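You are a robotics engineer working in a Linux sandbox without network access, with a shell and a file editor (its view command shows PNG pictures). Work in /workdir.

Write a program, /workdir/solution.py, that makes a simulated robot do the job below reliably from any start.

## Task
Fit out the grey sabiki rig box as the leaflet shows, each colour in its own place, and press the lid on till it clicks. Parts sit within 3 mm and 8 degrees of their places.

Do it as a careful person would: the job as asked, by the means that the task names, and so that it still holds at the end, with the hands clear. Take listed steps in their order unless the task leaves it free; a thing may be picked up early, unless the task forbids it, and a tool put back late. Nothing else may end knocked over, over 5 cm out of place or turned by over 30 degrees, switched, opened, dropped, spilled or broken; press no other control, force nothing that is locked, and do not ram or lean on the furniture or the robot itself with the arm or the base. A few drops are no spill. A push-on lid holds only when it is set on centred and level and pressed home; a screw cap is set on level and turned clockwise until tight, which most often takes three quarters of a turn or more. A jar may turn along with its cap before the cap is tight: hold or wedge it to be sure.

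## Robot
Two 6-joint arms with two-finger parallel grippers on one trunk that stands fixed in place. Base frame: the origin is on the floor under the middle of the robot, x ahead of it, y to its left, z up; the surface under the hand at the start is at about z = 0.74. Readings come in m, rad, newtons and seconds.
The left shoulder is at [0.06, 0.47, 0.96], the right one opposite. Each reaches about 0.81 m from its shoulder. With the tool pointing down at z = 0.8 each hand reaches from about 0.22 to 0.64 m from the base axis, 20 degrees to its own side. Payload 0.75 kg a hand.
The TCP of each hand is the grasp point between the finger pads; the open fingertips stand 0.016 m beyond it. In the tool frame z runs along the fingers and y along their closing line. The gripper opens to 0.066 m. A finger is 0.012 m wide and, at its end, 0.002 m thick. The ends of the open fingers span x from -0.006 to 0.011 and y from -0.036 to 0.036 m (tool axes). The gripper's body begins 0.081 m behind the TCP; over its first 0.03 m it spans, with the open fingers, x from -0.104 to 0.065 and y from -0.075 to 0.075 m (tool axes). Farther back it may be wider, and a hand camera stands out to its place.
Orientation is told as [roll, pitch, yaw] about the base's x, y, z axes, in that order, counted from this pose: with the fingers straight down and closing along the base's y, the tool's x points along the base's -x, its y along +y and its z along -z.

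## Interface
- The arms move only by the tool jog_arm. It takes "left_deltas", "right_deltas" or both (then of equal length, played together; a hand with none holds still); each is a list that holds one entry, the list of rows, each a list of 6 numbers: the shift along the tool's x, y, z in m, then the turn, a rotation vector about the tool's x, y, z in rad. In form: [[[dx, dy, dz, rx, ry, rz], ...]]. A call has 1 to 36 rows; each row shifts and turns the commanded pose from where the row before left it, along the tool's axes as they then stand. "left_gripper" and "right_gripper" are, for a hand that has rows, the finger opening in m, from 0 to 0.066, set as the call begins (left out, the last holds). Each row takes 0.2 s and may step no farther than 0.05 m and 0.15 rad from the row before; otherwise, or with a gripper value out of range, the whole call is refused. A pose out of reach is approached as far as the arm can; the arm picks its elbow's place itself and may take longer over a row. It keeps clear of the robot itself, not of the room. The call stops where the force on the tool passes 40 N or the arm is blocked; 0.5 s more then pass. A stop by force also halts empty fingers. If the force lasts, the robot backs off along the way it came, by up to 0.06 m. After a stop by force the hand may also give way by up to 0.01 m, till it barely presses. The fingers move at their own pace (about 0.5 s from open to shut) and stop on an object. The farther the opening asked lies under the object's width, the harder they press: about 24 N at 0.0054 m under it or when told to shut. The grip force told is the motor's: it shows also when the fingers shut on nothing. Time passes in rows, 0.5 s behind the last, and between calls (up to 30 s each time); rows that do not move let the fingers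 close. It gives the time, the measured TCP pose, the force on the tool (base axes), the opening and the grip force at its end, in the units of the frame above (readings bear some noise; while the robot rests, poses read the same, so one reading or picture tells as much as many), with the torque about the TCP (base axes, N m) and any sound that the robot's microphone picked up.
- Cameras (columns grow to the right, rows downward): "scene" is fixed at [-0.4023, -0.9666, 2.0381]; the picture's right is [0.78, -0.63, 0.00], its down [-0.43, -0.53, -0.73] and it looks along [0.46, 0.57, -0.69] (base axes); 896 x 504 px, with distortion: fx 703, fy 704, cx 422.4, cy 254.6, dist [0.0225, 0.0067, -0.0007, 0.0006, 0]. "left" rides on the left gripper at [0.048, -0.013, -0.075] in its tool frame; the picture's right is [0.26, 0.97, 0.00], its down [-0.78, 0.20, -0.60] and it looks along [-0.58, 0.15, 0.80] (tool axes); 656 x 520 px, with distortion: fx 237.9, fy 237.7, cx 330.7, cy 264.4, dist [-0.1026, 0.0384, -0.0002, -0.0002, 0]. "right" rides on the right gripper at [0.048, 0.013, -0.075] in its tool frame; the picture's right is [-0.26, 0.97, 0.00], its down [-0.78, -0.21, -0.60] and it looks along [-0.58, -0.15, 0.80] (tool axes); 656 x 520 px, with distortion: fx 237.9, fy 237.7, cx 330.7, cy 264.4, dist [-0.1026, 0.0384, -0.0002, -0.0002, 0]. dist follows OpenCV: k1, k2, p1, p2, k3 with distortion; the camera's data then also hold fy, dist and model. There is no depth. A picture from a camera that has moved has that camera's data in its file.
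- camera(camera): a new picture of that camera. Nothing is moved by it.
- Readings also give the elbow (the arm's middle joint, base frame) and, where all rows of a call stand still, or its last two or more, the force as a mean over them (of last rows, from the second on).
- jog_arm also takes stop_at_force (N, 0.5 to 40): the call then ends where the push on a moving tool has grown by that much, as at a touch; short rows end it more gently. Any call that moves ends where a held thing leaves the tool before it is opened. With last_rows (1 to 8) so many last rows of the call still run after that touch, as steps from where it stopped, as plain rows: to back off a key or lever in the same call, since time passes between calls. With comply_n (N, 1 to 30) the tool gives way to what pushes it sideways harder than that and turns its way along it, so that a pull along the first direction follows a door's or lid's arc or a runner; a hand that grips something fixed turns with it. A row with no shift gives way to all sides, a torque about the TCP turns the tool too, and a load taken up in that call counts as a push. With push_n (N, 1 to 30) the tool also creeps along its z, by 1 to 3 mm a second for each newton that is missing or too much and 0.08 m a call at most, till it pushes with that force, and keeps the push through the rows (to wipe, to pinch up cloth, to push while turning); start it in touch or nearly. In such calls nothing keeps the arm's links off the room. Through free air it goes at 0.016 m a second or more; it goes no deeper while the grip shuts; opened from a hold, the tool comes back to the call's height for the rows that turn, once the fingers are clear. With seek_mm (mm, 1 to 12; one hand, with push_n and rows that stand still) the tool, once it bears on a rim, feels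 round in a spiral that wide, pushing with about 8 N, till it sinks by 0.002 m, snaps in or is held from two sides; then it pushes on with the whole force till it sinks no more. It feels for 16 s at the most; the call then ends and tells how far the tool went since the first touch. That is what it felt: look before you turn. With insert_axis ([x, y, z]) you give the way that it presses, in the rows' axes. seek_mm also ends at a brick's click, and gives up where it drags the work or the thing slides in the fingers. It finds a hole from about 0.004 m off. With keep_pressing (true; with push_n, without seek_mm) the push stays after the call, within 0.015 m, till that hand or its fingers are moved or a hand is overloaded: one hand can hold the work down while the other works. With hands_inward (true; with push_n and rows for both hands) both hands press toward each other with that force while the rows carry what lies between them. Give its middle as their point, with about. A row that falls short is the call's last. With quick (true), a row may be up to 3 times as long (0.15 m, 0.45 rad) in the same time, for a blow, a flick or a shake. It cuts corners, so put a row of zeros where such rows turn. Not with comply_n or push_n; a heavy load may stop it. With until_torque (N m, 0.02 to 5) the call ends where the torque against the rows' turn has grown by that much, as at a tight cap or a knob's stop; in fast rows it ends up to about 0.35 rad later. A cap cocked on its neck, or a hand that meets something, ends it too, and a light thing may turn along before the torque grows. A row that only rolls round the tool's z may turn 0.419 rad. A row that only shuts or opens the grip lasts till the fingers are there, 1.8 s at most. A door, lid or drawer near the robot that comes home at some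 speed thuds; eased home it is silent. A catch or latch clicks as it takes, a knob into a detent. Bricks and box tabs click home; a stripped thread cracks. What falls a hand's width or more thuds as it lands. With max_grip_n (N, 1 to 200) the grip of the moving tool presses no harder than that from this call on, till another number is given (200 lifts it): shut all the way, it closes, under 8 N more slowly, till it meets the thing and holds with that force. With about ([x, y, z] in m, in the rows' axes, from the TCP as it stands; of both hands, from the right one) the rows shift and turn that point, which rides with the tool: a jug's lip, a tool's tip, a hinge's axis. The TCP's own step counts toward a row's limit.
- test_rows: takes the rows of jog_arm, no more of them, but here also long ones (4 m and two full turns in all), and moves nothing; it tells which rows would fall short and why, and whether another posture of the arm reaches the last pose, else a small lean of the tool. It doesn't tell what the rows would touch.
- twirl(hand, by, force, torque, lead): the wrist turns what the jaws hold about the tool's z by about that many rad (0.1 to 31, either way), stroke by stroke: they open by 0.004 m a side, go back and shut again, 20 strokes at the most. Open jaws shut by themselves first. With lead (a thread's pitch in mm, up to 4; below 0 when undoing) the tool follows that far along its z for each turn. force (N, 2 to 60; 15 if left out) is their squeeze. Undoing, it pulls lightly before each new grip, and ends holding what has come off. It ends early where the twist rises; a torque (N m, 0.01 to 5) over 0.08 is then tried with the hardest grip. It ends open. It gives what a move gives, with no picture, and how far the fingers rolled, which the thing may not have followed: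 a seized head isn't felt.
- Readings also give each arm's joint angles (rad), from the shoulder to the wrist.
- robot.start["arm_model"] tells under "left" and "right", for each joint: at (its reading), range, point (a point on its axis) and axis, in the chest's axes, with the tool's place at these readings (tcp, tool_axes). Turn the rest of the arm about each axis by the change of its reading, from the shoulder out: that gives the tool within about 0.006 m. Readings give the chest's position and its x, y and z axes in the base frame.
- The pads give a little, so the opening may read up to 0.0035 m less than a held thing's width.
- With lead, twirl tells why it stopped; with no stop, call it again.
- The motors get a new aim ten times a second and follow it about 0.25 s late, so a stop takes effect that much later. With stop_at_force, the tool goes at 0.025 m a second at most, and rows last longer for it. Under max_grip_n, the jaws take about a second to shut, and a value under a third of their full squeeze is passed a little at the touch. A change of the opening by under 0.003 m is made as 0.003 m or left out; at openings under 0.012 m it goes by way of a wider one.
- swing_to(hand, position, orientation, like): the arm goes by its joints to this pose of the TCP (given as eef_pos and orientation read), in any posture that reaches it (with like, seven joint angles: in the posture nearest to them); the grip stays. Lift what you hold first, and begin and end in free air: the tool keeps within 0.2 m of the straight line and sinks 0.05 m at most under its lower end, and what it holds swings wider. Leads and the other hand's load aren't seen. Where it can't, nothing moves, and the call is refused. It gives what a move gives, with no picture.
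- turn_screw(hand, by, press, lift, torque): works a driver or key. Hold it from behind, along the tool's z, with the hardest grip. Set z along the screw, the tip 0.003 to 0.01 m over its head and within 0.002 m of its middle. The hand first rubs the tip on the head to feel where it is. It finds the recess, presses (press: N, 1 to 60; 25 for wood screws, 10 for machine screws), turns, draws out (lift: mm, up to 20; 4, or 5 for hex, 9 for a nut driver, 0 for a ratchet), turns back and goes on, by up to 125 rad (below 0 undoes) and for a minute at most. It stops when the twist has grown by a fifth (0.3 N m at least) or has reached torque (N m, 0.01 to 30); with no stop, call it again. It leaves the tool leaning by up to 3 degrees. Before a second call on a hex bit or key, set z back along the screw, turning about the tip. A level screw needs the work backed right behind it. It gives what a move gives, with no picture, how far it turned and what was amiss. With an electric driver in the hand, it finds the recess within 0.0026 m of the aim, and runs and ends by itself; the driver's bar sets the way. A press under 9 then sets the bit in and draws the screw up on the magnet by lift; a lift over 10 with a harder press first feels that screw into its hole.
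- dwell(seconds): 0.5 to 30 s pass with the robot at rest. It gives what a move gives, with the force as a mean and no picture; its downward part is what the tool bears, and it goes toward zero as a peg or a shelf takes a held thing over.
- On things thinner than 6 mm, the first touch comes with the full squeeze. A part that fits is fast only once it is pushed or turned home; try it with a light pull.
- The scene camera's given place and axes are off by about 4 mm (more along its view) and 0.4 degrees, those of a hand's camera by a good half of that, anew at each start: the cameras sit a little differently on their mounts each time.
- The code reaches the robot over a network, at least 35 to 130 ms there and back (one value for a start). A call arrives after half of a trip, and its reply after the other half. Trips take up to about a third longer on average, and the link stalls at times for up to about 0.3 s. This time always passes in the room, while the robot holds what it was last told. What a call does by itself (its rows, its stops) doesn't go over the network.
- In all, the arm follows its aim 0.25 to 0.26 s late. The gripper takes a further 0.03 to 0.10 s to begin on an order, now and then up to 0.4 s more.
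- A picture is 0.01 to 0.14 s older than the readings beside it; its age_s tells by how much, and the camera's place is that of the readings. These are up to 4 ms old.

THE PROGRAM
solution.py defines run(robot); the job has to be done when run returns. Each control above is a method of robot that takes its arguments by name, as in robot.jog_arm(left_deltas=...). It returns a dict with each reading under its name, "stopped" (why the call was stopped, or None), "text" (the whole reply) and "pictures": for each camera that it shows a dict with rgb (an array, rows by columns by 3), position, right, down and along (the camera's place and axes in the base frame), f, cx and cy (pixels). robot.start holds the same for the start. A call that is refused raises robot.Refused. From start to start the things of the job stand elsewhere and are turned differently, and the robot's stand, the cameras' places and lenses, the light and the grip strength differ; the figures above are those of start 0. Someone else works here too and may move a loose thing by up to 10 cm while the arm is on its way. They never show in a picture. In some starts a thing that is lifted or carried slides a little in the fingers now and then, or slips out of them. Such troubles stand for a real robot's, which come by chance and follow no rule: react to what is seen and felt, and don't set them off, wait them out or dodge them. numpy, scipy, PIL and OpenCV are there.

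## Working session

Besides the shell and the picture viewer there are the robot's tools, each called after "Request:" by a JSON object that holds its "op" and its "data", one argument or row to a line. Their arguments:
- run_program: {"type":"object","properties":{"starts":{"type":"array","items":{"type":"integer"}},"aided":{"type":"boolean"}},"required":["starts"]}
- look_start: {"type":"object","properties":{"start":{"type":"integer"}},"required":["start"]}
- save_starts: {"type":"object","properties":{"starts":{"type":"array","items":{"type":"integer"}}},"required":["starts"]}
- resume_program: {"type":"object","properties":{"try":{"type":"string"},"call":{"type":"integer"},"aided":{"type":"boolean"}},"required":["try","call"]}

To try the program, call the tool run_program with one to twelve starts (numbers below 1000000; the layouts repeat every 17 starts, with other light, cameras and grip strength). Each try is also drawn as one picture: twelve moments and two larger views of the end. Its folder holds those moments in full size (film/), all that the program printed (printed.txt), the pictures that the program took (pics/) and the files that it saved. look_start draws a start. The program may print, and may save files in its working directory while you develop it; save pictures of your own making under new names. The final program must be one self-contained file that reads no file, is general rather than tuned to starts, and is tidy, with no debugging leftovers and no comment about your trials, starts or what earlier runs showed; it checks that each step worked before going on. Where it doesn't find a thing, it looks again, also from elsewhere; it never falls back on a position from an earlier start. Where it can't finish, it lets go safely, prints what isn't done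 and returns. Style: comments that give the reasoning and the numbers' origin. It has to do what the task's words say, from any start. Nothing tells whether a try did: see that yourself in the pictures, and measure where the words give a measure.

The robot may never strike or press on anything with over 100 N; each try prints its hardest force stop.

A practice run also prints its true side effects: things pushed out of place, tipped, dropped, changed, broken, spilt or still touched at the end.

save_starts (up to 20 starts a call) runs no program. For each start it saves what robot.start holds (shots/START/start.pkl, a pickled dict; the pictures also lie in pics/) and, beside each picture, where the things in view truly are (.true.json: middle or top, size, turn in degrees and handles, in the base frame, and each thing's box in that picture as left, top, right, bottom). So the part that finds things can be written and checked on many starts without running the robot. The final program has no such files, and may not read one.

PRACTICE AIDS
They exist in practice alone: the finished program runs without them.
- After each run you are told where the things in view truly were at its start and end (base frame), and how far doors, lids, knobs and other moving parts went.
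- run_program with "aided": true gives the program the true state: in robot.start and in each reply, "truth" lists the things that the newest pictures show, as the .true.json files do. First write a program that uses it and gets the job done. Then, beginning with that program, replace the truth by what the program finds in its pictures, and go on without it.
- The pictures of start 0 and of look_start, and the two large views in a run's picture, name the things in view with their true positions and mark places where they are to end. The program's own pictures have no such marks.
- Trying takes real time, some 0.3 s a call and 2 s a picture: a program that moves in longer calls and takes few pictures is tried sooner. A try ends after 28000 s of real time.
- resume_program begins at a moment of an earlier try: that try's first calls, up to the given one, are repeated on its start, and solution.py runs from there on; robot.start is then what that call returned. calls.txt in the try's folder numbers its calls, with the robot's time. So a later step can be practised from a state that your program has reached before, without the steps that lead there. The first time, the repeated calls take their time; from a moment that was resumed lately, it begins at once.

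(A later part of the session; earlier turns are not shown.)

```bash
cd /workdir && cat src/40_parts.py
```

```text
# ------------------------------------------------------------------ the parts
# A part's own axes have their origin in its middle and lie along the kit's once it is in place.

PAD = np.array([3.8, 0, 11])        # tool axes: the middle of a fingertip's last 10 mm
FULL_GRIP = 200


def spins(axis, count):
    result = np.tile(np.eye(4), (count, 1, 1))
    result[:, :3, :3] = Rotation.from_rotvec(np.outer(np.arange(count) * 2 * np.pi / count, axis)).as_matrix()
    return result


def products(first, second):
    return (first[:, None] @ second).reshape(-1, 4, 4)


def step(x=0, y=0, z=0, about_x=0, about_y=0):
    return np.array([x, y, z, about_x * DEG, about_y * DEG, 0])


# How firmly a part's footing fixes it: standard deviations of its lean (degrees) and its height (mm).
LEVEL, SLOTTED, PERCHED = (0.3, 0.1), (2, 0.15), (4, 1.5)


class Berth:
    """A pose to set a part down in, this deep under its rim, with the way there as steps from that pose.

    The first step is lined up by camera in free air; on the later ones the part may touch walls.
    """

    def __init__(self, where, depth, way=None):
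        self.pose, self.depth = where, depth
        self.way = way or [step(z=z) for z in (depth + 2.5, depth - 4.5) if z > 1.5] + [step(z=-0.5)]

    def at(self, where):
        return Berth(where, self.depth, self.way)

    def down_to(self, height):
        """The way, ended at this height."""
        way = np.array(self.way)
        end = np.array([np.interp(-height, -way[:, 2], column) for column in way.T])
        return [point for point in way if point[2] > height + 1.2] + [end]


class Part(Body):
    """One thing of the kit: its shape, how it can be held and lie, and where it belongs."""

    def __init__(self, name, solids, berth, holds, turns=(), axis=None, homes=(), squeeze=FULL_GRIP, spare=0):
        super().__init__(Shape(solids), None)
        self.name, self.berth, self.axis, self.homes = name, berth, axis, list(homes)
        self.colour = solids[0].colour
        # What to look for it by: each key is a colour and the corners of the patches that have it.
        self.keys = [(self.colour, [np.vstack([solid.corners[::len(solid.corners) // 16 or 1] for solid in solids
                                               if (solid.colour == self.colour).all()])])]
        self.squeeze = squeeze          # N
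        self.spare = spare              # mm it may be let fall when the fingers have no room at the very bottom
        self.relays = list(homes)       # where it can wait upright for another grip
        self.host = None                # the part that it sits in
        self.least_score = 0.3          # the share of its edges that has to show
        self.label = None               # what is printed on its sides along x, at 2 px a millimetre
        self.half = np.abs(self.shape.corners).max(0)
        self.footing = SLOTTED
        self.last = np.zeros(3)         # where it was when it got lost
        self.ambiguous = False          # whether a close look still has to tell its pose from the look-alikes

        # Twins are the turns that leave the part looking the same.
        flips = np.eye(4)[None]
        for flip in turns:
            flips = products(flips, spins(flip, 2))
        self.twins = flips if axis is None else products(flips, spins(axis, 24))
        self.fine_twins = flips if axis is None else products(flips, spins(axis, 360))

        # A hold is a pad point, a closing line, a width and a cost; the hand may come from any side of it.
        grips = []
        for point, closing, _, _ in holds:
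            first = pose(axes=np.c_[np.cross(Z, closing), closing, -Z] if closing[2] == 0 else np.c_[Y, Z, X])
            grips.append(pose(point) @ products(spins(closing, 48) @ first, spins(Z, 2)) @ pose(-PAD))
        self.grips = np.concatenate(grips)
        self.widths, self.grip_costs = np.repeat([hold[2:] for hold in holds], 96, axis=0).T

    @property
    def place(self):
        return self.berth.pose if self.host is None else self.host.pose @ self.berth.pose

    def lose(self):
        if self.pose is not None:
            self.last, self.pose = self.pose[:3, 3], None

    def twin_nearest(self, target, where):
        twins = target @ self.fine_twins
        return twins[np.einsum("nij,ij->n", twins[:, :3, :3], where[:3, :3]).argmax()]

    def error(self, where, target):
        """Distance (mm) and angle (degrees) from a target."""
        off = difference(where, self.twin_nearest(target, where))
        return np.linalg.norm(off[:3]), np.linalg.norm(off[3:]) / DEG

    def distinct(self, poses):
        """The poses, less those that are twins of an earlier one."""
        found, twins = [], np.zeros((1, 9))
        for where in poses:
            if (twins @ where[:3, :3].ravel()).max() < 2.99:        # the trace of a turn by 6 degrees
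                found.append(where)
                twins = np.vstack([twins, (where @ self.fine_twins)[:, :3, :3].reshape(-1, 9)])
        return found

    def righted(self, where):
        """The twin of a pose that has the same side up as one of the rests, so that their grips agree."""
        twins, ups = where @ self.fine_twins, np.array([rest[2, :3] for rest in self.rests])
        kept = np.einsum("nii->n", self.fine_twins)
        return twins[((twins[:, 2, :3] @ ups.T).max(1) + 1e-4 * kept).argmax()]

    def look_alikes(self, where):
        """The poses on the same footing that fill the same space to 2 mm, this one first; none stands on its head."""
        cube = Rotation.create_group("O").as_matrix()
        others = [where @ pose(axes=axes) for axes in cube if np.abs(np.abs(axes) @ self.half - self.half).max() < 2]
        others = self.distinct([where] + [self.righted(other) for other in others if other[2, 2] > -0.5])
        return [raised(other, (np.abs(other[2, :3]) - np.abs(where[2, :3])) @ self.half) for other in others]

    def rests(self):
        """The poses in which it can lie on a level top at the origin, twins left out."""
        found = []
        for vector in (0 * X, X, -X, Y, -Y, 2 * X):
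            lying = turn(vector * np.pi / 2)
            up = lying[2, :3]
            footprint = np.sort(self.half[np.abs(up) < 0.5])
            height = -(self.shape.corners @ up).min()
            steady = footprint[0] > 0.2 * height and (height <= min(self.half.max() / 1.2, 30) or up[2] > 0.5)
            if steady and not any((self.twins[:, :3, :3] @ up @ other[2, :3]).max() > 0.99 for other in found):
                found.append(raised(lying, height))
        return found


def plate(half, colour):
    return block(*[(-h, h) for h in half], colour)


def level(degrees):
    return np.array([np.cos(degrees * DEG), np.sin(degrees * DEG), 0])


def in_front_row(y, half_height, room):
    """A berth between the front wall and the rail, for a part that has this much room each way along x.

    The wall stands 20 mm over the floor, the ribs across 12 mm and the rail 6 mm. So the part passes one rim
    at a time, keeping off the wall and the corners at first, and is then leant on the wall to pass the rail.
    """
    clear, lean, inward = 2.1 - room, 2.5 * room - 4, -y / 90
    return Berth(pose((BAY_X, y, FLOOR_Z + half_height)), 20,
                 [step(clear, inward, 22.5), step(clear, inward, 16), step(clear / 2, 0, 13.5), step(clear / 2, 0, 8.5),
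                  step(lean, 0, 7.2), step(lean, 0, 2.5), step(lean / 3, 0, -0.5)])


HOLES = {8: -31.5, 7: -9.5, 6: 12.5, 5: 34.5}       # the rack's holes along its length, by the sinker's radius
HOLE_DEPTH = 22


def make_rack():
    solids = [plate((14.9, 45.9, 15), (230, 194, 141))]
    solids += [spot(r + 0.9, (0, y), 15, (80, 63, 43)) for r, y in HOLES.items()]
    holds = [((0, y, z), X, 29.8, cost + abs(y) / 60) for y in (0, -15, 15) for z, cost in ((10.5, 0), (0, 0.5))]
    rack = Part("sinker rack", solids, in_front_row(58, 15, 0.6), holds, spare=4)
    rack.least_score = 0.5
    # Its wood is hardly told from the board's, but its holes are.
    rack.keys.insert(0, (solids[1].colour, [hole.corners[24::2] for hole in solids[1:]]))
    return rack


def make_sinker(radius, rack):
    solids = [lathe([(radius, -21.5), (radius, 12.5), (radius / 2, 16.5)], (105, 98, 95))]
    holds = [((0, 0, z), level(a), 2 * radius, cost) for a in range(0, 180, 15) for z, cost in ((8.5, 0), (0, 0.5))]
    holds.append(((0, 0, -2.5), Z, 38, 1.5))
    berth = Berth(pose((0, HOLES[radius], 15 - HOLE_DEPTH + 21.5)), HOLE_DEPTH)
    sinker = Part(f"{2 * radius} mm sinker", solids, berth, holds, axis=Z, spare=4,
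                  homes=[Berth(pose((STRIP_X, STRIP_YS[radius], 3 + 21.5)), 9)])
    sinker.host = rack
    return sinker


def make_long_divider():
    # Its length leaves 0.6 mm at each end. So it goes in tipped: the low end first, with room
    # to spare, and the other follows while the first is kept against its wall.
    berth = Berth(pose((DIVIDER_X, 0, FLOOR_Z + 16)), 20,
                  [step(y=-1.8, z=26.5, about_x=-2.2), step(y=-1.8, z=19.8, about_x=-2.2),
                   step(y=2.4, z=19, about_x=-2.2), step(y=2.2, z=13), step(y=1, z=2), step(z=-0.5)])
    holds = [((0, y, 9), X, 3, abs(y) / 60) for y in range(-60, 61, 15)]
    return Part("long divider", [plate((1.5, 107.4, 16), WHITE)], berth, holds, turns=(Z, X),
                homes=[Berth(pose((RAIL_X, RAIL_Y, 16)), 12)])


def make_short_divider(groove_y, clip_y):
    holds = [((0, 0, 12.5), Y, 3, 0), ((0, 0, 12.5), X, 29.8, 2)]
    return Part("short divider", [plate((14.9, 1.5, 17), WHITE)], in_front_row(groove_y, 17, 0.6), holds, turns=(Z, X),
                homes=[Berth(pose((CLIP_X, clip_y, 17)), 12)], spare=9)


# The word on the carton, 36 x 13 mm. It reads from the bottom up, and nothing else tells the top from the bottom.
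SNAPS = (" ####  ## ###   ####  ######  #### ",
         "## ### ######   ####  ## ### ## ###",
         "####   ######  ###### ###### ####  ",
         "  #### ######  ###### #####    ####",
         "## ### ## ###  ###### ###    ## ###",
         " ####  ## ### ### ### ###     #### ")


def make_carton():
    holds = [((0, 0, z), closing, width, cost) for closing, width in ((X, 28.4), (Y, 26.5))
             for z, cost in ((16.5, 0), (0, 0.3))] + [((0, 0, 0), Z, 48, 1)]
    carton = Part("snap carton", [plate((14.2, 13.25, 24), (135, 85, 60))], in_front_row(-90.5, 24, 1.3),
                  holds, turns=(Z,), squeeze=8)
    carton.label = cv2.resize((np.array([list(row) for row in SNAPS]) == "#").astype(np.float32), (72, 26))
    return carton


def make_tube(name, colour, y):
    solids = [lathe([(10.75, -23.2), (10.75, 12.5)], colour), lathe([(11.35, 12.5), (11.35, 23.2)], colour)]
    holds = [((0, 0, z), level(a), width, cost) for a in range(0, 180, 15)
             for z, width, cost in ((18, 22.2, 0), (0, 21, 0.3))] + [((0, 0, 0), Z, 46.4, 1)]
    return Part(f"{name} bead tube", solids, Berth(pose((BAY_X, y, FLOOR_Z + 23.2)), 10.5), holds, axis=Z, squeeze=15)


WINDERS = {"red": (190, 45, 40), "orange": (235, 115, 40), "yellow": (225, 190, 45), "green": (50, 135, 65),
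           "teal": (25, 130, 130), "blue": (40, 85, 165), "purple": (115, 65, 160)}     # in the leaflet's order


def make_winder(name, slot_y):
    """A winder's own z is its axis, which lies along the box."""
    on_edge = rotation(X * np.pi / 2)
    solids = [lathe([(26.5, 2.2 * s), (26.5, 7.5 * s)], WINDERS[name], facets=48) for s in (-1, 1)]
    solids += [lathe([(25.9, -2.2), (25.9, 2.2)], (185, 180, 160)), lathe([(10.2, -7.55), (10.2, 7.55)], (215, 200, 180))]
    slots = {y: Berth(pose((WINDER_X, y, FLOOR_Z + 26.5), on_edge), 16) for y in SLOT_YS}
    holds = [(17 * level(a), Z, 15, 0) for a in range(0, 360, 30)]
    holds += [((0, 0, 0), level(a), 53, 1) for a in range(0, 180, 15)]
    winder = Part(f"{name} winder", solids, slots[slot_y], holds, turns=(X,), axis=Z,
                  homes=[Berth(pose((STAND_X, y, 26.2), on_edge), 14) for y in STAND_YS])
    winder.relays += slots.values()
    return winder


def make_lid():
    solids = [block((-7, 7), (-39.4, 39.4), (23, 39), (95, 90, 88)), plate((53.4, 114.2, 23), (190, 165, 140))]
    holds = [((0, y, 32), X, 14, abs(y) / 40) for y in range(-30, 31, 10)]
    loose = SHOULDER_Z + 1      # where its rim rests till it is pressed home
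    return Part("lid", solids, Berth(pose((0, 0, loose + 23)), LIP_Z - loose), holds, turns=(Z,))


def leaflet_steps():
    """The parts, in the groups and the order of the leaflet's steps 2 to 8."""
    rack = make_rack()
    return [[rack],
            [make_sinker(radius, rack) for radius in HOLES],
            [make_long_divider()],
            [make_short_divider(*ys) for ys in zip(GROOVE_YS, CLIP_YS)],
            [make_carton(), make_tube("pink", (240, 130, 155), RING_YS[1]), make_tube("green", (130, 205, 70), RING_YS[0])],
            # The far slots first: their winders change hands in a middle slot, which has to be free for that.
            [make_winder(*pair) for pair in zip(WINDERS, SLOT_YS)][::-1],
            [make_lid()]]


# The leaflet: an A3 card that leans back by 29.5 degrees, with its lower edge at the origin.
EASEL = Shape([Solid([[(x + dx, y, z) for dx, y in ((0, -210), (0, 210), (3, 210), (3, -210))]
                      for x, z in ((0, 0), (149, 263))], (250, 240, 225))])
```

```bash
cd /workdir && cat src/60_plan.py
```

```text
# ------------------------------------------------------------------ room for the hand

class Terrain:
    """The height of whatever stands on the table, on a grid of 1 mm in kit axes."""

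    CORNER, SIZE = np.array([-320, -600]), (720, 1200)

    def __init__(self, bodies, base=None):
        self.heights = np.full(self.SIZE, TABLE_Z, np.float32) if base is None else base.heights.copy()
        self._grown = {}
        for body in bodies:
            for solid in body.shape.solids:
                self._add(solid, body.pose)

    def _add(self, solid, where):
        corners = carry(where, solid.corners)[:, :2] - self.CORNER
        low, high = np.floor(corners.min(0)).clip(0, self.SIZE).astype(int), np.ceil(corners.max(0) + 1).clip(0, self.SIZE).astype(int)
        x, y = np.ogrid[low[0]:high[0], low[1]:high[1]]
        normals = solid.normals @ where[:3, :3].T
        offsets = solid.offsets + normals @ where[:3, 3] - normals[:, :2] @ self.CORNER
        top, bottom = np.full((x.size, y.size), np.inf), np.full((x.size, y.size), -np.inf)
        for (a, b, c), offset in zip(normals, offsets):
            # Steep faces are pushed out by a third of a cell, so that thin plates leave no gaps.
            limit = (offset + 0.3 * np.hypot(a, b) - a * x - b * y) / (c if abs(c) > 1e-6 else 1e-6)
            top, bottom = (top, np.maximum(bottom, limit)) if c < -1e-6 else (np.minimum(top, limit), bottom)
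        patch = self.heights[low[0]:high[0], low[1]:high[1]]
        patch[:] = np.where(top > bottom, np.maximum(patch, top), patch)

    def grown(self, margin):
        if margin not in self._grown:
            offsets = np.arange(-int(margin), int(margin) + 1)
            disc = (np.hypot(*np.meshgrid(offsets, offsets)) <= margin).astype(np.uint8)
            self._grown[margin] = cv2.dilate(self.heights, disc)
        return self._grown[margin]

    def under(self, points, margin):
        """The greatest height within the margin of each point."""
        cells = np.rint(points[..., :2] - self.CORNER).astype(np.int32)
        return self.grown(margin)[cells[..., 0].clip(0, self.SIZE[0] - 1), cells[..., 1].clip(0, self.SIZE[1] - 1)]

    def room(self, poses, points, margin):
        """For each pose, how far the points that it carries stay above the terrain."""
        placed = points.astype(np.float32) @ np.swapaxes(poses[:, :3, :3], 1, 2).astype(np.float32) + poses[:, None, :3, 3].astype(np.float32)
        return (placed[..., 2] - self.under(placed, margin)).min(1)

    def free_spots(self):
        """The four roomiest spots on the bare board, each with its distance from anything else."""
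        bare = cv2.distanceTransform((np.abs(self.heights) < 0.5).astype(np.uint8), cv2.DIST_L2, 5)
        for _ in range(4):
            cell = np.unravel_index(bare.argmax(), bare.shape)
            yield np.r_[cell + self.CORNER, 0], bare[cell]
            cv2.circle(bare, (int(cell[1]), int(cell[0])), 80, 0, -1)


def finger_points(opening, width):
    """Points on both fingers when open, and on their tips when shut on this width."""
    points = []
    for back in (0, 2.5, 5, 8, 12, 17, 23, 30, 38, 47, 57, 68):
        xs = np.linspace(-1.2 - 0.36 * back, 8.8 + 0.2 * back + 6 * (back > 55), 4 + int(back > 10) + int(back > 25))
        points += [(x, opening / 2 + 1.1 + 0.43 * back, 15.7 - back) for x in xs]
        points += [(x, width / 2 + 0.1 * back + 0.5, 15.7 - back) for x in xs[[0, -1]]]
    return np.vstack([points, np.multiply(points, [1, -1, 1])])


def body_points():
    """Points on the gripper's body, within the robot's data and as the scene camera shows it.

    The fingers' rail is wide but shallow; the camera stands out in front and a narrow housing behind.
    """
    points = [(x, y, z) for x, z in ((-32, -111), (-32, -81), (-16, -81), (0, -81), (16, -81), (32, -81), (32, -111))
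              for y in np.linspace(-75, 75, 11)]
    points += [(x, y, z) for x, z in ((42, -74), (58, -66), (68, -76), (68, -95)) for y in np.linspace(-28, 28, 5)]
    points += [(x, y, z) for x, z in ((-62, -110), (-76, -104), (-90, -98), (-104, -92), (-110, -104), (-116, -118))
               for y in np.linspace(-24, 24, 4)]
    points += [(60 * np.cos(a), 60 * np.sin(a), z) for a in np.arange(12) * np.pi / 6 for z in (-150, -200, -240)]
    return np.array(points)


BODY_POINTS = body_points()

# From roomy to tight: the gap at each side of the part, the gap around the fingers, and a cost.
FITS = ((7, 5, 0), (5, 3.5, 0.1), (3.5, 2.5, 0.3), (2.5, 1.5, 0.7), (2, 0.9, 1.5))
TRAVEL_Z = 72       # above all that stands on the board; the lid's handle is the highest at 62


def opening_for(width, gap):
    return min(width + 2 * gap, WIDE_OPEN)


def posture_cost(arm, tools):
    q = arm.calibration.joints(tools)
    low, high = arm.links.limits
    allowed = ((q > low + 0.12) & (q < high - 0.12)).all(1) & (q[:, 2] > 0.55) & (q[:, 4] > 0.3)
    # Near a straight elbow or wrist, small moves of the hand need large ones of the joints.
    cost = 4 * (0.9 - q[:, 2]).clip(0) ** 2 + 4 * (0.6 - q[:, 4]).clip(0) ** 2 + 0.02 * np.abs(q[:, 5])
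    return np.where(allowed, cost, np.inf)


def rate(arm, terrain, tools, width, spare=0):
    """The cost of having the hand at each of these poses around a part, and the opening to use there."""
    cost = posture_cost(arm, tools) + 0.5 * (np.arccos(-tools[:, 2, 2].clip(-1, 1)) / (45 * DEG)) ** 2
    cost += 1.5 * (tools[:, 2, :3] @ arm.mount[:3, 2] + 0.75).clip(0) ** 2      # a camera that looks down sees best
    opening = np.zeros(len(tools))
    rows = np.flatnonzero(np.isfinite(cost))
    overhead = pose(40 * Z) @ tools[rows]
    room = terrain.room(tools[rows], BODY_POINTS, 9)
    cost[rows] += np.where((room > 3) & np.isfinite(posture_cost(arm, overhead)), (1 - room / 20).clip(0) ** 2, np.inf)
    rows = np.flatnonzero(np.isfinite(cost))
    for gap, margin, price in FITS:
        lifted = raised(np.eye(4), spare) @ tools[rows]
        fits = terrain.room(lifted, finger_points(opening_for(width, gap), width), margin) > 0.8
        cost[rows[fits]] += price
        opening[rows[fits]] = opening_for(width, gap)
        rows = rows[~fits]
    cost[rows] = np.inf
    return cost, opening


def rate_grips(arm, terrain, part, poses, spare=0):
    """The cost of each of the part's grips (columns) at each of its poses (rows)."""
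    cost = np.full((len(poses), len(part.grips)), np.inf)
    ups = poses[:, 2, :3]
    # The hand comes straight down, so the fingers have to close about level, and it leans 60 degrees at most.
    fair = (ups @ part.grips[:, :3, 2].T < -0.49) & (np.abs(ups @ part.grips[:, :3, 1].T) < 0.3) & clear_grips(part)
    for width in np.unique(part.widths):
        rows, columns = np.nonzero(fair & (part.widths == width))
        if len(rows):
            tools = poses[rows] @ part.grips[columns]
            keys = np.rint(tools[:, :3].reshape(-1, 12) * np.tile([200, 200, 200, 5], 3) + 0.123) @ np.sqrt(np.arange(2, 14) + 0.37)
            _, firsts, copies = np.unique(keys, return_index=True, return_inverse=True)
            cost[rows, columns] = rate(arm, terrain, tools[firsts], width, spare)[0][copies] + part.grip_costs[columns] / 2
    return cost


@functools.cache
def clear_grips(part):
    """Which grips keep the gripper's body 4 mm off the part itself."""
    points = BODY_POINTS @ np.swapaxes(part.grips[:, :3, :3], 1, 2) + part.grips[:, None, :3, 3]
    low, high = part.shape.corners.min(0) - 4, part.shape.corners.max(0) + 4
    near = ((points > low) & (points < high)).all(-1)
    inside = np.zeros_like(near)
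    for solid in part.shape.solids:
        inside[near] |= (points[near] @ solid.normals.T - solid.offsets < 4).all(-1)
    return ~inside.any(1)


class Route:
    """The cheapest way of a part to its place: with one grip, or set down and taken anew up to twice."""

    REGRIP = 2.0

    def __init__(self, part, arms, terrain):
        self.part, self.arms, self.terrain = part, arms, terrain
        self.berths = [part.berth.at(where) for where in part.place @ part.twins]
        # A part from a holder keeps the bearing that it has there, which is the leaflet's.
        self.to_go = np.where(np.arange(len(self.berths)) > 0, 0.4 * bool(part.homes), 0.0)
        self.finals = len(self.berths)
        self.placing = self._rate(self.berths, part.spare)
        self.widened = False

    def _rate(self, berths, spare):
        poses = np.array([berth.pose for berth in berths])
        return np.array([rate_grips(arm, self.terrain, self.part, poses, spare) for arm in self.arms])

    def _add_stops(self):
        part, stops = self.part, []
        for berth in part.relays:
            if self.terrain.under(berth.pose[:3, 3], 0) < berth.pose[2, 3] - 8:     # no other part sits there
                stops += [berth.at(where) for where in berth.pose @ part.twins]
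        if not part.relays or part.host is not None:
            for spot_at, room in self.terrain.free_spots():
                stops += [Berth(pose(spot_at) @ spin @ rest, 0) for rest in part.rests for spin in spins(Z, 24)
                          if np.linalg.norm((rest[:3, :3] @ part.half)[:2]) + 5 < room]
        self.widened = True
        if not stops:
            return
        costs = self._rate(stops, 0)
        self.berths += stops
        self.placing = np.concatenate([self.placing, costs], 1)
        self.to_go = np.r_[self.to_go, np.full(len(stops), np.inf)]
        for _ in range(2):
            self.to_go[self.finals:] = self.REGRIP + (costs + self._onward()[:, None]).min((0, 2))

    def _onward(self):
        """For each arm and grip, the cost of all that follows the pick."""
        return (self.placing + self.to_go[:, None]).min(1)

    def pick(self, working, favoured=None):
        """The arm and the number of the grip to take the part with from where it is now, or None."""
        cost = self._rate([Berth(self.part.pose, 0)], 0)[:, 0]
        cost += np.array([[0.15 * (arm is not working)] for arm in self.arms])
        if favoured is not None:
            cost[self.arms.index(favoured[0]), favoured[1]] -= 0.5
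        if (cost + self._onward()).min() > self.REGRIP + 0.5 and not self.widened:
            self._add_stops()
        total = cost + self._onward()
        arm, grip = np.unravel_index(total.argmin(), total.shape)
        return (self.arms[arm], grip) if np.isfinite(total.min()) else None

    def rule_out(self, berth):
        """Give up a berth, with its twins, for the present grip."""
        if not self.widened:
            self._add_stops()
        self.to_go[[np.allclose(other.pose[:3, 3], berth.pose[:3, 3]) for other in self.berths]] = np.inf

    def berth_for(self, arm):
        """The berth to bring the part to as it sits in the hand, and whether that is its place; or None."""
        tools = np.array([berth.pose for berth in self.berths]) @ inverse(arm.load.pose)
        total = self.to_go.copy()
        for rows, spare in ((slice(self.finals), self.part.spare), (slice(self.finals, None), 0)):
            total[rows] += rate(arm, self.terrain, tools[rows], arm.load.width, spare)[0]
        total[(tools[:, 2, 2] > -0.45) | (np.abs(tools[:, 2, 1]) > 0.3)] = np.inf
        if np.isfinite(total.min()):
            return self.berths[total.argmin()], total.argmin() < self.finals
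        if not self.widened:
            self._add_stops()
            return self.berth_for(arm)
        return None
```

```bash
cd /workdir && cat src/80_bench.py
```

```text
# ------------------------------------------------------------------ the bench

class Bench:
    """What is known of the table and the arms, and the looks and trips that it takes to keep that up."""

    # Spots whose views from 220 mm overlap and together cover the board and the table around it.
    LOOKOUTS = ((-100, 200), (-140, 10), (-130, -230), (100, -170), (100, 40), (110, 250), (0, -380), (-60, 380))

    def __init__(self, robot):
        self.robot, self.kit = robot, Body(kit_shape())
        self.parts = [part for group in leaflet_steps() for part in group]
        self.arms = [Arm(robot, side) for side in ("right", "left")]
        self.fixtures, self.ground = [self.kit], None
        self.working = None     # the arm that is out over the board

    def standing(self, *but):
        but += tuple(arm.load.part for arm in self.arms if arm.load)
        return [part for part in self.parts if part.pose is not None and part not in but]

    def around(self, *but):
        return self.fixtures + self.standing(*but)

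    def terrain(self, *but):
        return Terrain(self.standing(*but), self.ground)

    # -- getting ready

    def picture(self, camera):
        return View(self.robot.camera(camera=camera)["pictures"][camera])

    def fit_mount(self, arm):
        """Find where the camera sits on the hand from the outline of the fingers, wide open and nearly shut."""
        cov = spread(2.2, 0.2)      # the makers' figures
        for opening in (20, WIDE_OPEN):
            arm.set_fingers(opening)
            view = self.picture(arm.side)
            view.pose = arm.mount
            match = fit_camera(view, arm.fingers(np.eye(4)), [], arm.mount, cov)
            if match.score > 0.4:
                arm.mount, cov = match.pose, match.cov

    def get_ready(self):
        view = View(self.robot.start["pictures"]["scene"])
        for arm in self.arms:
            arm.swing(arm.parked)
        kit_in_base = locate_kit(view, self.kit)
        if kit_in_base is None:
            view = self.picture("scene")
            kit_in_base = locate_kit(view, self.kit)
        if kit_in_base is None:
            raise Setback("the box is not to be seen")
        easel = locate_easel(view, self.kit)
        self.fixtures += [easel] if easel else []
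        self.ground = Terrain(self.fixtures)
        for arm in self.arms:
            self.fit_mount(arm)
            arm.calibration = Calibration(arm.links, kit_in_base, arm.q)

    # -- looking

    def look(self, arm):
        """A picture of the hand's camera, placed by the kit in it. The arm's calibration learns from it."""
        view = self.picture(arm.side)
        # The first match is searched for widely, and all later ones build on it. So it has to be a good one.
        doubts, toll, least = ((0, 0.1, 0.4), 0.08, 0.3) if arm.calibration.learnt else ((0.5, 1, 1, 1.5, 1.5), 0, 0.42)
        trials = []
        for doubt in doubts:
            calibration = copy.copy(arm.calibration)
            calibration.loosen(doubt)
            tool = calibration.tool(arm.q)
            view.pose = tool @ arm.mount
            match = fit_camera(view, [self.kit], self.around()[1:], tool, calibration.spread(arm.q), arm.carried(tool))
            trials.append((match.score - toll * len(trials), match, calibration))
            if match.score > 0.5:
                break
        _, match, calibration = max(trials, key=lambda trial: trial[0])
        if match.score > least:
            calibration.learn(arm.q, match)
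            arm.calibration = calibration
            arm.q = calibration.joints(match.pose)      # finer than the joints read
        view.pose, view.hand = arm.tool @ arm.mount, arm.carried(arm.tool)
        return view

    def see(self, view, part, *guesses):
        """Bring a part's pose up to date. Returns whether it shows.

        A guess is a height over the last pose, a spread in place and in bearing, and a footing.
        A later guess has to earn its place by a clearly better match.
        """
        best, bar, others, last = None, part.least_score, self.around(part), part.pose
        for height, shift, yaw, footing in guesses:
            match = fit_body(view, Body(part.shape, raised(last, height)), others, resting(shift, yaw, footing), view.hand)
            if match.score > bar and match.count >= 12:
                best, bar = match, match.score + 0.08
                part.pose, part.footing = match.pose, footing
            bar = max(bar, part.least_score + 0.1)
            if bar > 0.8:
                break
        return best is not None

    def see_load(self, arm, view):
        """Bring the pose of the part in the fingers up to date.

        One camera can hardly tell how far a small part is. But the pads leave it free only in their own plane,
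        so the likely slips are tried one by one: along the fingers, downward, round the pads, and any of these.
        """
        tool, load = arm.tool, arm.load
        down = unit(-tool[2, :3] * [1, 0, 1])
        trials = [(0 * Z, (0.5, 0.3, 0.6), 1.2)]
        trials += [(far * way, (0.5, 0.3, 2.5), 2) for way in [Z] + [down] * bool(down[2] < 0.97) for far in (-4, 4, 10)]
        trials += [(0 * Z, (0.8, 0.3, 1.5), 12), (6 * down, (0.8, 0.3, 3), 12), (4 * down, (4, 0.4, 5), 10)]
        best, bar = None, load.part.least_score
        for slip, shift, angle in trials:
            body = Body(load.part.shape, tool @ pose(slip) @ load.seat)
            cov = spread(shift, (0.7, angle, 0.7), tool, body.pose[:3, 3] - carry(tool, PAD))
            match = fit_body(view, body, self.around(), cov, arm.fingers(tool))
            if match.score > bar and match.count >= 15:
                best, slipped = match, angle > 1.5
                bar = match.score + (0.04 if slipped else 0.08)
            if bar > 0.78:
                break
        if best:
            load.pose = inverse(tool) @ best.pose
            load.seat = load.pose if slipped else load.seat
            view.hand = arm.carried(tool)
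        return best is not None

    # -- trips

    def travel(self, arm, goal, opening=None):
        """Go up, across above everything, and down to a pose of the tool."""
        if self.working not in (None, arm):
            self.park()
        self.working = arm
        if not arm.aim_known:
            self.check(arm, arm.shift(raised(arm.tool, max(150 - arm.tool[2, 3], 0))))
            arm.swing(arm.q)
        points = np.vstack([BODY_POINTS, finger_points(max(arm.gap, opening or 0), 0), arm.load_points()])
        start, end, terrain = arm.tool, raised(goal, arm.DROP), self.terrain()
        q_from, q_to = arm.calibration.joints(np.array([start, end]))
        distance = np.linalg.norm((end - start)[:2, 3])
        # The bearing goes the way of the joints, so that the wrist never meets its stops.
        shares = np.r_[0, eased(int(max(distance / 32, np.abs(q_to - q_from).max() / 0.11)) + 2)]
        path = np.array([pose(start[:3, 3] + share * (end - start)[:3, 3],
                              arm.calibration.tool(q_from + share * (q_to - q_from))[:3, :3]) for share in shares])
        path[0], path[-1] = start, end
        lifts = (8 - terrain.room(path, points, 9)).clip(0)
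        if distance > 25:
            lifts = np.maximum(lifts, [TRAVEL_Z - carry(tool, points)[:, 2].min() for tool in path])
        heights = path[:, 2, 3] + lifts
        # One crest and no dips, since the arm cuts corners.
        heights = np.minimum(np.maximum.accumulate(heights), np.maximum.accumulate(heights[::-1])[::-1])
        path[:, 2, 3] = np.maximum(heights, np.maximum(np.r_[heights[1:], 0], np.r_[0, heights[:-1]]))
        # A part is drawn out of its holder slowly.
        drawn = raised(start, min(path[0, 2, 3] - start[2, 3], 18))
        rise = line(start, drawn, 4) + line(drawn, path[0], 12) if arm.load else line(start, path[0], 12)
        self.check(arm, arm.land(goal, rise + list(path), opening=opening))

    def check(self, arm, stopped):
        """Raise a setback if a move did not run to its end or the load has gone."""
        if arm.load and (arm.gap < 0.4 * arm.load.gap or "left the tool" in (stopped or "")):
            part, part.pose, arm.load = arm.load.part, arm.tool @ arm.load.pose, None
            part.lose()
            raise Setback("it slipped out of the fingers")
        if stopped:
            raise Setback(stopped)

    def park(self):
        arm = self.working
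        if arm is not None:
            self.travel(arm, arm.calibration.tool(arm.parked))
            self.working = None

    def look_at(self, spot, distance, arm=None):
        """A view with the spot in the upper part of the picture, which the fingers leave free; None if out of reach."""
        own_side = self.arms[int(spot[1] > 20)]
        for arm in [arm] if arm else [self.working or own_side, own_side] if abs(spot[1]) < 100 else [own_side]:
            for lean in range(0, 50, 5):
                tool = pose((*spot[:2], 0), rotation(-lean * DEG * Y) @ TOOL_DOWN)
                tool = tool @ pose(-arm.mount[:3, 3] * [1, 1, 0] - distance * Z)
                if posture_cost(arm, tool[None])[0] < 0.15 and tool[0, 3] < 20:     # no farther out, for the easel's sake
                    self.travel(arm, tool, WIDE_OPEN)
                    return self.look(arm)
        return None

    def first_look(self, arm, spots):
        """Look from high up till the arm knows where it is."""
        for spot in spots:
            view = self.look_at(spot, 220, arm)
            if arm.calibration.learnt:
                return view
        raise Setback(f"the {arm.side} hand's camera does not make out the kit")

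    # -- finding

    def sort_winders(self, view, winders):
        """Tell which winder stands where in their stand, by the colours of their flanges."""
        tints = Tints(view, self.around())
        pixels = np.stack(np.meshgrid(*(np.arange(0, size, 2) for size in view.size)), -1).reshape(-1, 2)
        _, colour, owner = cast(winders + self.fixtures + view.hand, view.eye, view.rays(pixels))
        flanges = [pixels[(owner == i) & (unit(colour) @ unit(winder.colour) > 0.999)] for i, winder in enumerate(winders)]
        if min(map(len, flanges)) < 10:
            raise Setback("the winders' stand is not to be seen")
        votes = np.array([[lookup(like, flange).mean() for flange in flanges]
                          for like in (tints.like(winder.colour) for winder in winders)])
        for winder, slot in zip(winders, linear_sum_assignment(-np.log(votes + 1e-9))[1]):
            winder.pose = winder.homes[slot].pose

    def sight(self, parts, views):
        """Search the views for these parts, till all are found for sure; else the best sighting counts."""
        sightings = {part: Sighting() for part in parts}
        for view in filter(None, views):
            for part in parts:
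                if sightings[part].score < Sighting.SURE:
                    others = self.around(part, *(other for other in parts if sightings[other].score < Sighting.SURE))
                    best = search(view, part, others, Terrain(others[len(self.fixtures):], self.ground),
                                  Tints(view, others), sightings[part])
                    sightings[part], part.pose, part.footing, part.ambiguous = best, best.pose, best.footing, True
            if all(sighting.score >= Sighting.SURE for sighting in sightings.values()):
                break

    def find(self, part, view=None):
        """Look for a part: in the view at hand, around where it last was, and then all over the table."""
        part.lose()
        spots = sorted(self.LOOKOUTS, key=lambda spot: np.linalg.norm(spot - part.last[:2]))
        trips = [(part.last - 25 * X, 150)] + [(spot, 220) for spot in spots]
        self.sight([part], itertools.chain([view], itertools.starmap(self.look_at, trips)))
        if part.pose is None:
            raise Setback("it is nowhere to be seen")

    def survey(self):
        """Get a first idea of where everything is. Each part is looked at again before it is taken."""
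        right, left = self.arms
        winders = [part for part in self.parts if len(part.homes) > 1]
        for part in self.parts:
            if part.homes:
                part.pose = part.homes[winders.index(part) if part in winders else 0].pose
        views = [self.first_look(left, ((-100, 200), (-80, 60), (-130, 130)))]
        self.sort_winders(self.look_at((STAND_X, 250), 130) or views[0], winders)
        views.insert(0, self.first_look(right, ((-140, 10), (-60, -60), (-130, -130))))
        # The lid comes first, as it hides the most.
        loose = sorted((part for part in self.parts if not part.homes), key=lambda part: -part.shape.radius)
        self.sight(loose, itertools.chain(views, (self.look_at(spot, 220) for spot in self.LOOKOUTS[2:])))
```

```bash
cd /workdir && cat src/85_work.py
```

```text
# ------------------------------------------------------------------ taking

def in_place(part):
    """Within the task's 3 mm and 8 degrees, less what the camera may be off."""
    if part.pose is None or part.host is not None and part.host.pose is None:
        return False
    distance, angle = part.error(part.pose, part.place)
    return distance < 2.7 and angle < 7


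def clear_of(terrain, tool, opening, height):
    """The tool's pose raised till the fingers stand this high over all that is near them."""
    return raised(tool, max(height - terrain.room(tool[None], finger_points(opening, 0), 5)[0], 0))


def approach(bench, part):
    """Bring open fingers above a grip on the part. Returns the route, the arm and the grip's number."""
    choice = None
    for _ in range(6):
        if part.pose is None:
            bench.find(part)
        route = Route(part, bench.arms, bench.terrain(part))
        choice = route.pick(bench.working, choice)
        if choice is None:
            raise Setback("the fingers have no room around it")
        arm, grip = choice
        for height in (28, 5):
            planned = part.pose
            goal = planned @ part.grips[grip]
            opening = rate(arm, route.terrain, goal[None], part.widths[grip])[1][0]
            if not opening:
                break
            above = clear_of(bench.terrain(), goal, opening, height)
            if height > 10:
                bench.travel(arm, above, opening)
            else:
                bench.check(arm, arm.land(above, opening=opening))
            view = bench.look(arm)
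            if not bench.see(view, part, (0, 1.5, 2, part.footing), (0, 6, 10, part.footing)):
                bench.find(part, view)
                break
            if part.ambiguous:
                part.pose, part.ambiguous = tell_apart(view, part, bench.around(part), part.pose, part.footing).pose, False
            distance, angle = part.error(part.pose, planned)
            if distance > height / 2 or angle > height:
                break
            # Wide open fingers need no second look from close by.
            if height < 10 or opening - part.widths[grip] > 9 and distance < 2 and angle < 3:
                return route, arm, grip
    raise Setback("it is never where it was last seen")


def take(bench, part):
    """Shut the fingers on the part and find out how it sits in them. Returns the route and the arm."""
    route, arm, grip = approach(bench, part)
    goal, width, opening = part.pose @ part.grips[grip], part.widths[grip], arm.gap
    above = clear_of(bench.terrain(), goal, opening, 5)
    bench.check(arm, arm.land(above, then=line(above, goal, 3.5)))
    if arm.miss(goal, TIPS)[1] > 4.5:
        bench.check(arm, arm.shift(raised(above, 10)))
        raise Setback("a finger came down on something")
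    arm.set_fingers(0, max_grip_n=part.squeeze)
    gap = arm.gap
    if not max(width - 4.5, 0.6) < gap < width + 2.5:
        arm.set_fingers(opening)
        bench.check(arm, arm.shift(raised(above, 10)))
        part.lose()
        raise Setback(f"the fingers shut to {gap:.1f} mm on {width:.1f} mm")

    # The pads centre the part and square it up; along them it stays as the picture shows it.
    bench.see(bench.look(arm), part, (0, 1, 3, (max(part.footing[0], 1), part.footing[1])))
    slid = inverse(arm.tool) @ part.pose @ part.grips[grip] @ pose(PAD)
    in_plane = pose(slid[:3, 3] * [1, 0, 1], rotation(rotvec(slid) * Y))
    arm.load = Load(part, in_plane @ pose(-PAD) @ inverse(part.grips[grip]), width, gap)
    return route, arm


# ------------------------------------------------------------------ placing

# Where the camera says a part is lined up and yet it sits on a rim, these shifts (mm) are tried in turn.
GROPING = [step()] * 3 + [step(*(1.3 * level(angle))[:2]) for angle in (0, 180, 90, 270)]


class Slid(Exception):
    """The part has moved so far in the fingers that the plan has to be made anew."""


class Setting:
    """Sets the part that an arm holds into a berth."""

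    def __init__(self, bench, arm, route, berth, final):
        self.bench, self.arm, self.route, self.berth = bench, arm, route, berth
        self.load, self.part, self.planned = arm.load, arm.load.part, arm.load.pose
        self.host = self.part.host if final else None
        self.spare = self.part.spare if final else 0
        self.seat = inverse(self.host.pose) @ berth.pose if self.host else berth.pose

    @property
    def target(self):
        """The berth's pose; a round part keeps the spin that it has."""
        target = self.host.pose @ self.seat if self.host else self.seat
        return self.part.twin_nearest(target, self.arm.tool @ self.load.pose)

    def tool_at(self, offset):
        return nudged(self.target, offset) @ inverse(self.load.pose)

    def miss(self, offset):
        """How far the part's underside is from a step of the way: sideways, and in height."""
        corners = self.part.half * np.array(list(itertools.product((-1, 1), repeat=3)))
        underside = corners[np.argsort(corners @ self.target[2, :3])[:4]]
        return self.arm.miss(self.tool_at(offset), carry(self.load.pose, underside))

    def look(self):
        view = self.bench.look(self.arm)
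        self.bench.see_load(self.arm, view)
        if self.host:
            self.bench.see(view, self.host, (0, 0.5, 0.5, LEVEL))
        distance, angle = self.part.error(self.load.pose, self.planned)
        if distance > 6 or angle > 6:
            raise Slid

    def hover(self):
        """Arrive high enough that neither the arm's error nor a slip on the way makes the part touch."""
        tool = nudged(self.berth.pose, self.berth.way[0] + step(z=13)) @ inverse(self.load.pose)
        room = self.route.terrain.room(tool[None], self.arm.load_points(), 5)[0]
        self.bench.travel(self.arm, raised(tool, max(8 - room, 0)))
        self.look()

    def line_up(self):
        """Rehearse the way down to just above the rim, so that the arm's sag there is known."""
        entry = self.berth.way[0]
        for _ in range(2):
            self.bench.check(self.arm, self.arm.land(self.tool_at(entry)))
            self.look()
            sideways, height = self.miss(entry)
            if sideways < 1.5 and abs(height) < 2:
                break

    def lowest(self):
        """How low the fingers can take the part, and how far they can open there."""
        for height in np.r_[-0.5, np.arange(0.5, self.spare + 1)]:
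            tool = self.tool_at(step(z=max(height, 0)))
            opening = rate(self.arm, self.route.terrain, tool[None], self.load.width)[1][0]
            if opening:
                return height, opening
        return self.spare - 0.5, opening_for(self.load.width, FITS[-1][0])

    def passes(self, offset):
        """Whether the part has got down to a step of the way, if need be after a light rub on what it met."""
        # The box's lowest rib is 6 mm high, so a part that is under 4.7 mm has passed them all.
        slack = max(2.4, min(4.7, self.berth.depth - 2) - offset[2])
        short = self.miss(offset)[1]
        if short > slack:
            touching = offset + step(z=short - 2)
            ring = [self.tool_at(touching + step(*(1.6 * level(angle))[:2])) for angle in range(0, 405, 45)]
            self.bench.check(self.arm, self.arm.follow(ring + line(self.tool_at(touching), self.tool_at(offset + step(z=-1)), 2)))
        return self.miss(offset)[1] <= slack

    def go_in(self, height, aside):
        arm = self.arm
        way = [offset + aside for offset in self.berth.down_to(height)]
        tools = [self.tool_at(offset) for offset in way]
        for number in range(1, len(way)):
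            path = line(tools[number - 1], tools[number], 1.3 if way[number][2] > self.berth.depth - 9 else 2.5)
            self.bench.check(arm, arm.land(tools[0], then=path) if number == 1 else arm.follow(path))
            if not self.passes(way[number]):
                self.bench.check(arm, arm.shift(tools[0], pace=4))
                return False
        return True

    def let_go(self, opening):
        arm, part, bench = self.arm, self.part, self.bench
        part.pose, part.footing = self.target, SLOTTED if self.berth.depth else LEVEL
        arm.set_fingers(opening)
        arm.load = None
        bench.check(arm, arm.shift(clear_of(bench.terrain(), arm.tool, opening, 15), pace=4))
        confirm(bench, part, bench.look(arm))

    def carry_out(self):
        """Returns whether the part went in."""
        self.hover()
        for number, aside in enumerate(GROPING):
            if number:
                self.line_up()
            height, opening = self.lowest()
            if self.go_in(height, aside):
                self.let_go(opening)
                return True
        return False


def confirm(bench, part, view):
    """See that a part sits where it should and not on a rim; if it does not seem to, look again from elsewhere."""
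    expected, footing = part.pose, part.footing
    guesses = [(0, 1, 1.5, footing)] + [(height, 1.5, 3, PERCHED) for height in (6, 12, 18)] + [(0, 5, 10, PERCHED)]
    if bench.see(view, part, *guesses) and part.footing == footing and part.error(part.pose, expected)[0] < 2.5:
        return
    part.pose = expected
    view = bench.look_at(expected[:3, 3] - 20 * X, 125) or view
    if not bench.see(view, part, *guesses):
        bench.find(part, view)


def put_aside(bench, arm):
    """Lay the load on the bare board just as it is held."""
    part, terrain = arm.load.part, bench.terrain()
    points = np.vstack([arm.load_points(), finger_points(opening_for(arm.load.width, 7), 0), BODY_POINTS])
    tools = np.array([pose(spot_at - (arm.tool @ arm.load.pose)[:3, 3] + 100 * Z) @ arm.tool for spot_at, _ in terrain.free_spots()])
    tools[:, 2, 3] += 2 - terrain.room(tools, points, 5)
    tool = tools[(posture_cost(arm, tools).clip(0, 99) + tools[:, 2, 3] / 10).argmin()]
    bench.travel(arm, tool)
    arm.set_fingers(opening_for(arm.load.width, 7))
    part.pose, arm.load = arm.tool @ arm.load.pose, None
    bench.check(arm, arm.shift(raised(arm.tool, 50)))
    part.lose()


def put(bench, arm, route):
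    """Set the load in its place, or where it can be taken with a better grip."""
    for _ in range(5):
        choice = route.berth_for(arm)
        if choice is None:
            break
        try:
            if Setting(bench, arm, route, *choice).carry_out():
                return
            route.rule_out(choice[0])
        except Slid:
            continue
    raise Setback("it does not go in as it is held")


def fit(bench, part):
    """Bring a part to its place. Returns whether it is seen to be there."""
    setbacks = 0
    for _ in range(9):
        if in_place(part) or setbacks > 3 or part.host is not None and not in_place(part.host):
            break
        try:
            for arm in bench.arms:
                if arm.load:
                    put_aside(bench, arm)
            route, arm = take(bench, part)
            put(bench, arm, route)
        except (Setback, bench.robot.Refused) as setback:
            print(f"{part.name}: {setback}")
            setbacks += 1
    return in_place(part)


# ------------------------------------------------------------------ the job

def pressing_pose(bench, point):
    """The arm and the tool's pose that set the shut fingertips on a point, leaning no more than the reach asks."""
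    tools = products(spins(Z, 24), np.array([turn(lean * DEG * Y) for lean in range(-50, 51, 5)])) @ pose(axes=TOOL_DOWN)
    lower_edge = np.where(tools[:, 2, :1] > 0, (-1.2, 0, 15.7), (8.8, 0, 15.7))
    tools[:, :3, 3] = point - np.einsum("nij,nj->ni", tools[:, :3, :3], lower_edge)
    costs = np.array([rate(arm, bench.terrain(), pose(8 * Z) @ tools, 0)[0] + 0.15 * (arm is not bench.working)
                      for arm in bench.arms])
    if not np.isfinite(costs.min()):
        raise Setback("the lid's handle is out of reach")
    side, number = np.unravel_index(costs.argmin(), costs.shape)
    return bench.arms[side], tools[number]


def press_home(bench, lid):
    """Press on the lid's handle, harder and harder till it clicks: in the middle, and if need be toward each end."""
    for y in (0, 25, -25):
        arm, touching = pressing_pose(bench, carry(lid.pose, (0, y, lid.half[2])))
        bench.travel(arm, raised(touching, 15), 0)
        bench.look(arm)
        bench.check(arm, arm.land(raised(touching, -2)))
        # The robot stops a push at 40 N, but only a moment later: the last step gets to about 45 N.
        for force in (10, 15, 20, 25, 30, 34, 37, 50):
            if arm.heard("snap", "click") or arm.bear_down(force):
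                break
        clicked = arm.heard("snap", "click")
        bench.check(arm, arm.shift(raised(touching, 25), pace=4))
        if clicked:
            return bench.see(bench.look(arm), lid, (0, 1, 1, (1, 1))) and in_place(lid)
    return False


def do_job(bench):
    """Returns the names of what is not done."""
    bench.get_ready()
    bench.survey()
    *contents, lid = bench.parts
    for part in contents:
        fit(bench, part)
    view = bench.look_at((-40, 0), 150)
    for part in contents:
        if view and in_place(part):
            match = fit_body(view, part, bench.around(part), resting(1, 2, SLOTTED), view.hand)
            if match.count > 60 and match.score < 0.15:
                part.lose()
    undone = [part.name for part in contents if not fit(bench, part)]
    if undone or not fit(bench, lid):
        return undone + [lid.name]
    return [] if press_home(bench, lid) else ["the lid's click"]


def run(robot):
    bench = Bench(robot)
    try:
        undone = do_job(bench)
        print("Not done: " + ", ".join(undone) if undone else "The box is fitted out and shut.")
    except (Setback, robot.Refused) as setback:
        print(f"Not done: {setback}")
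    for arm in bench.arms:
        if arm.load:
            put_aside(bench, arm)
    bench.park()
```

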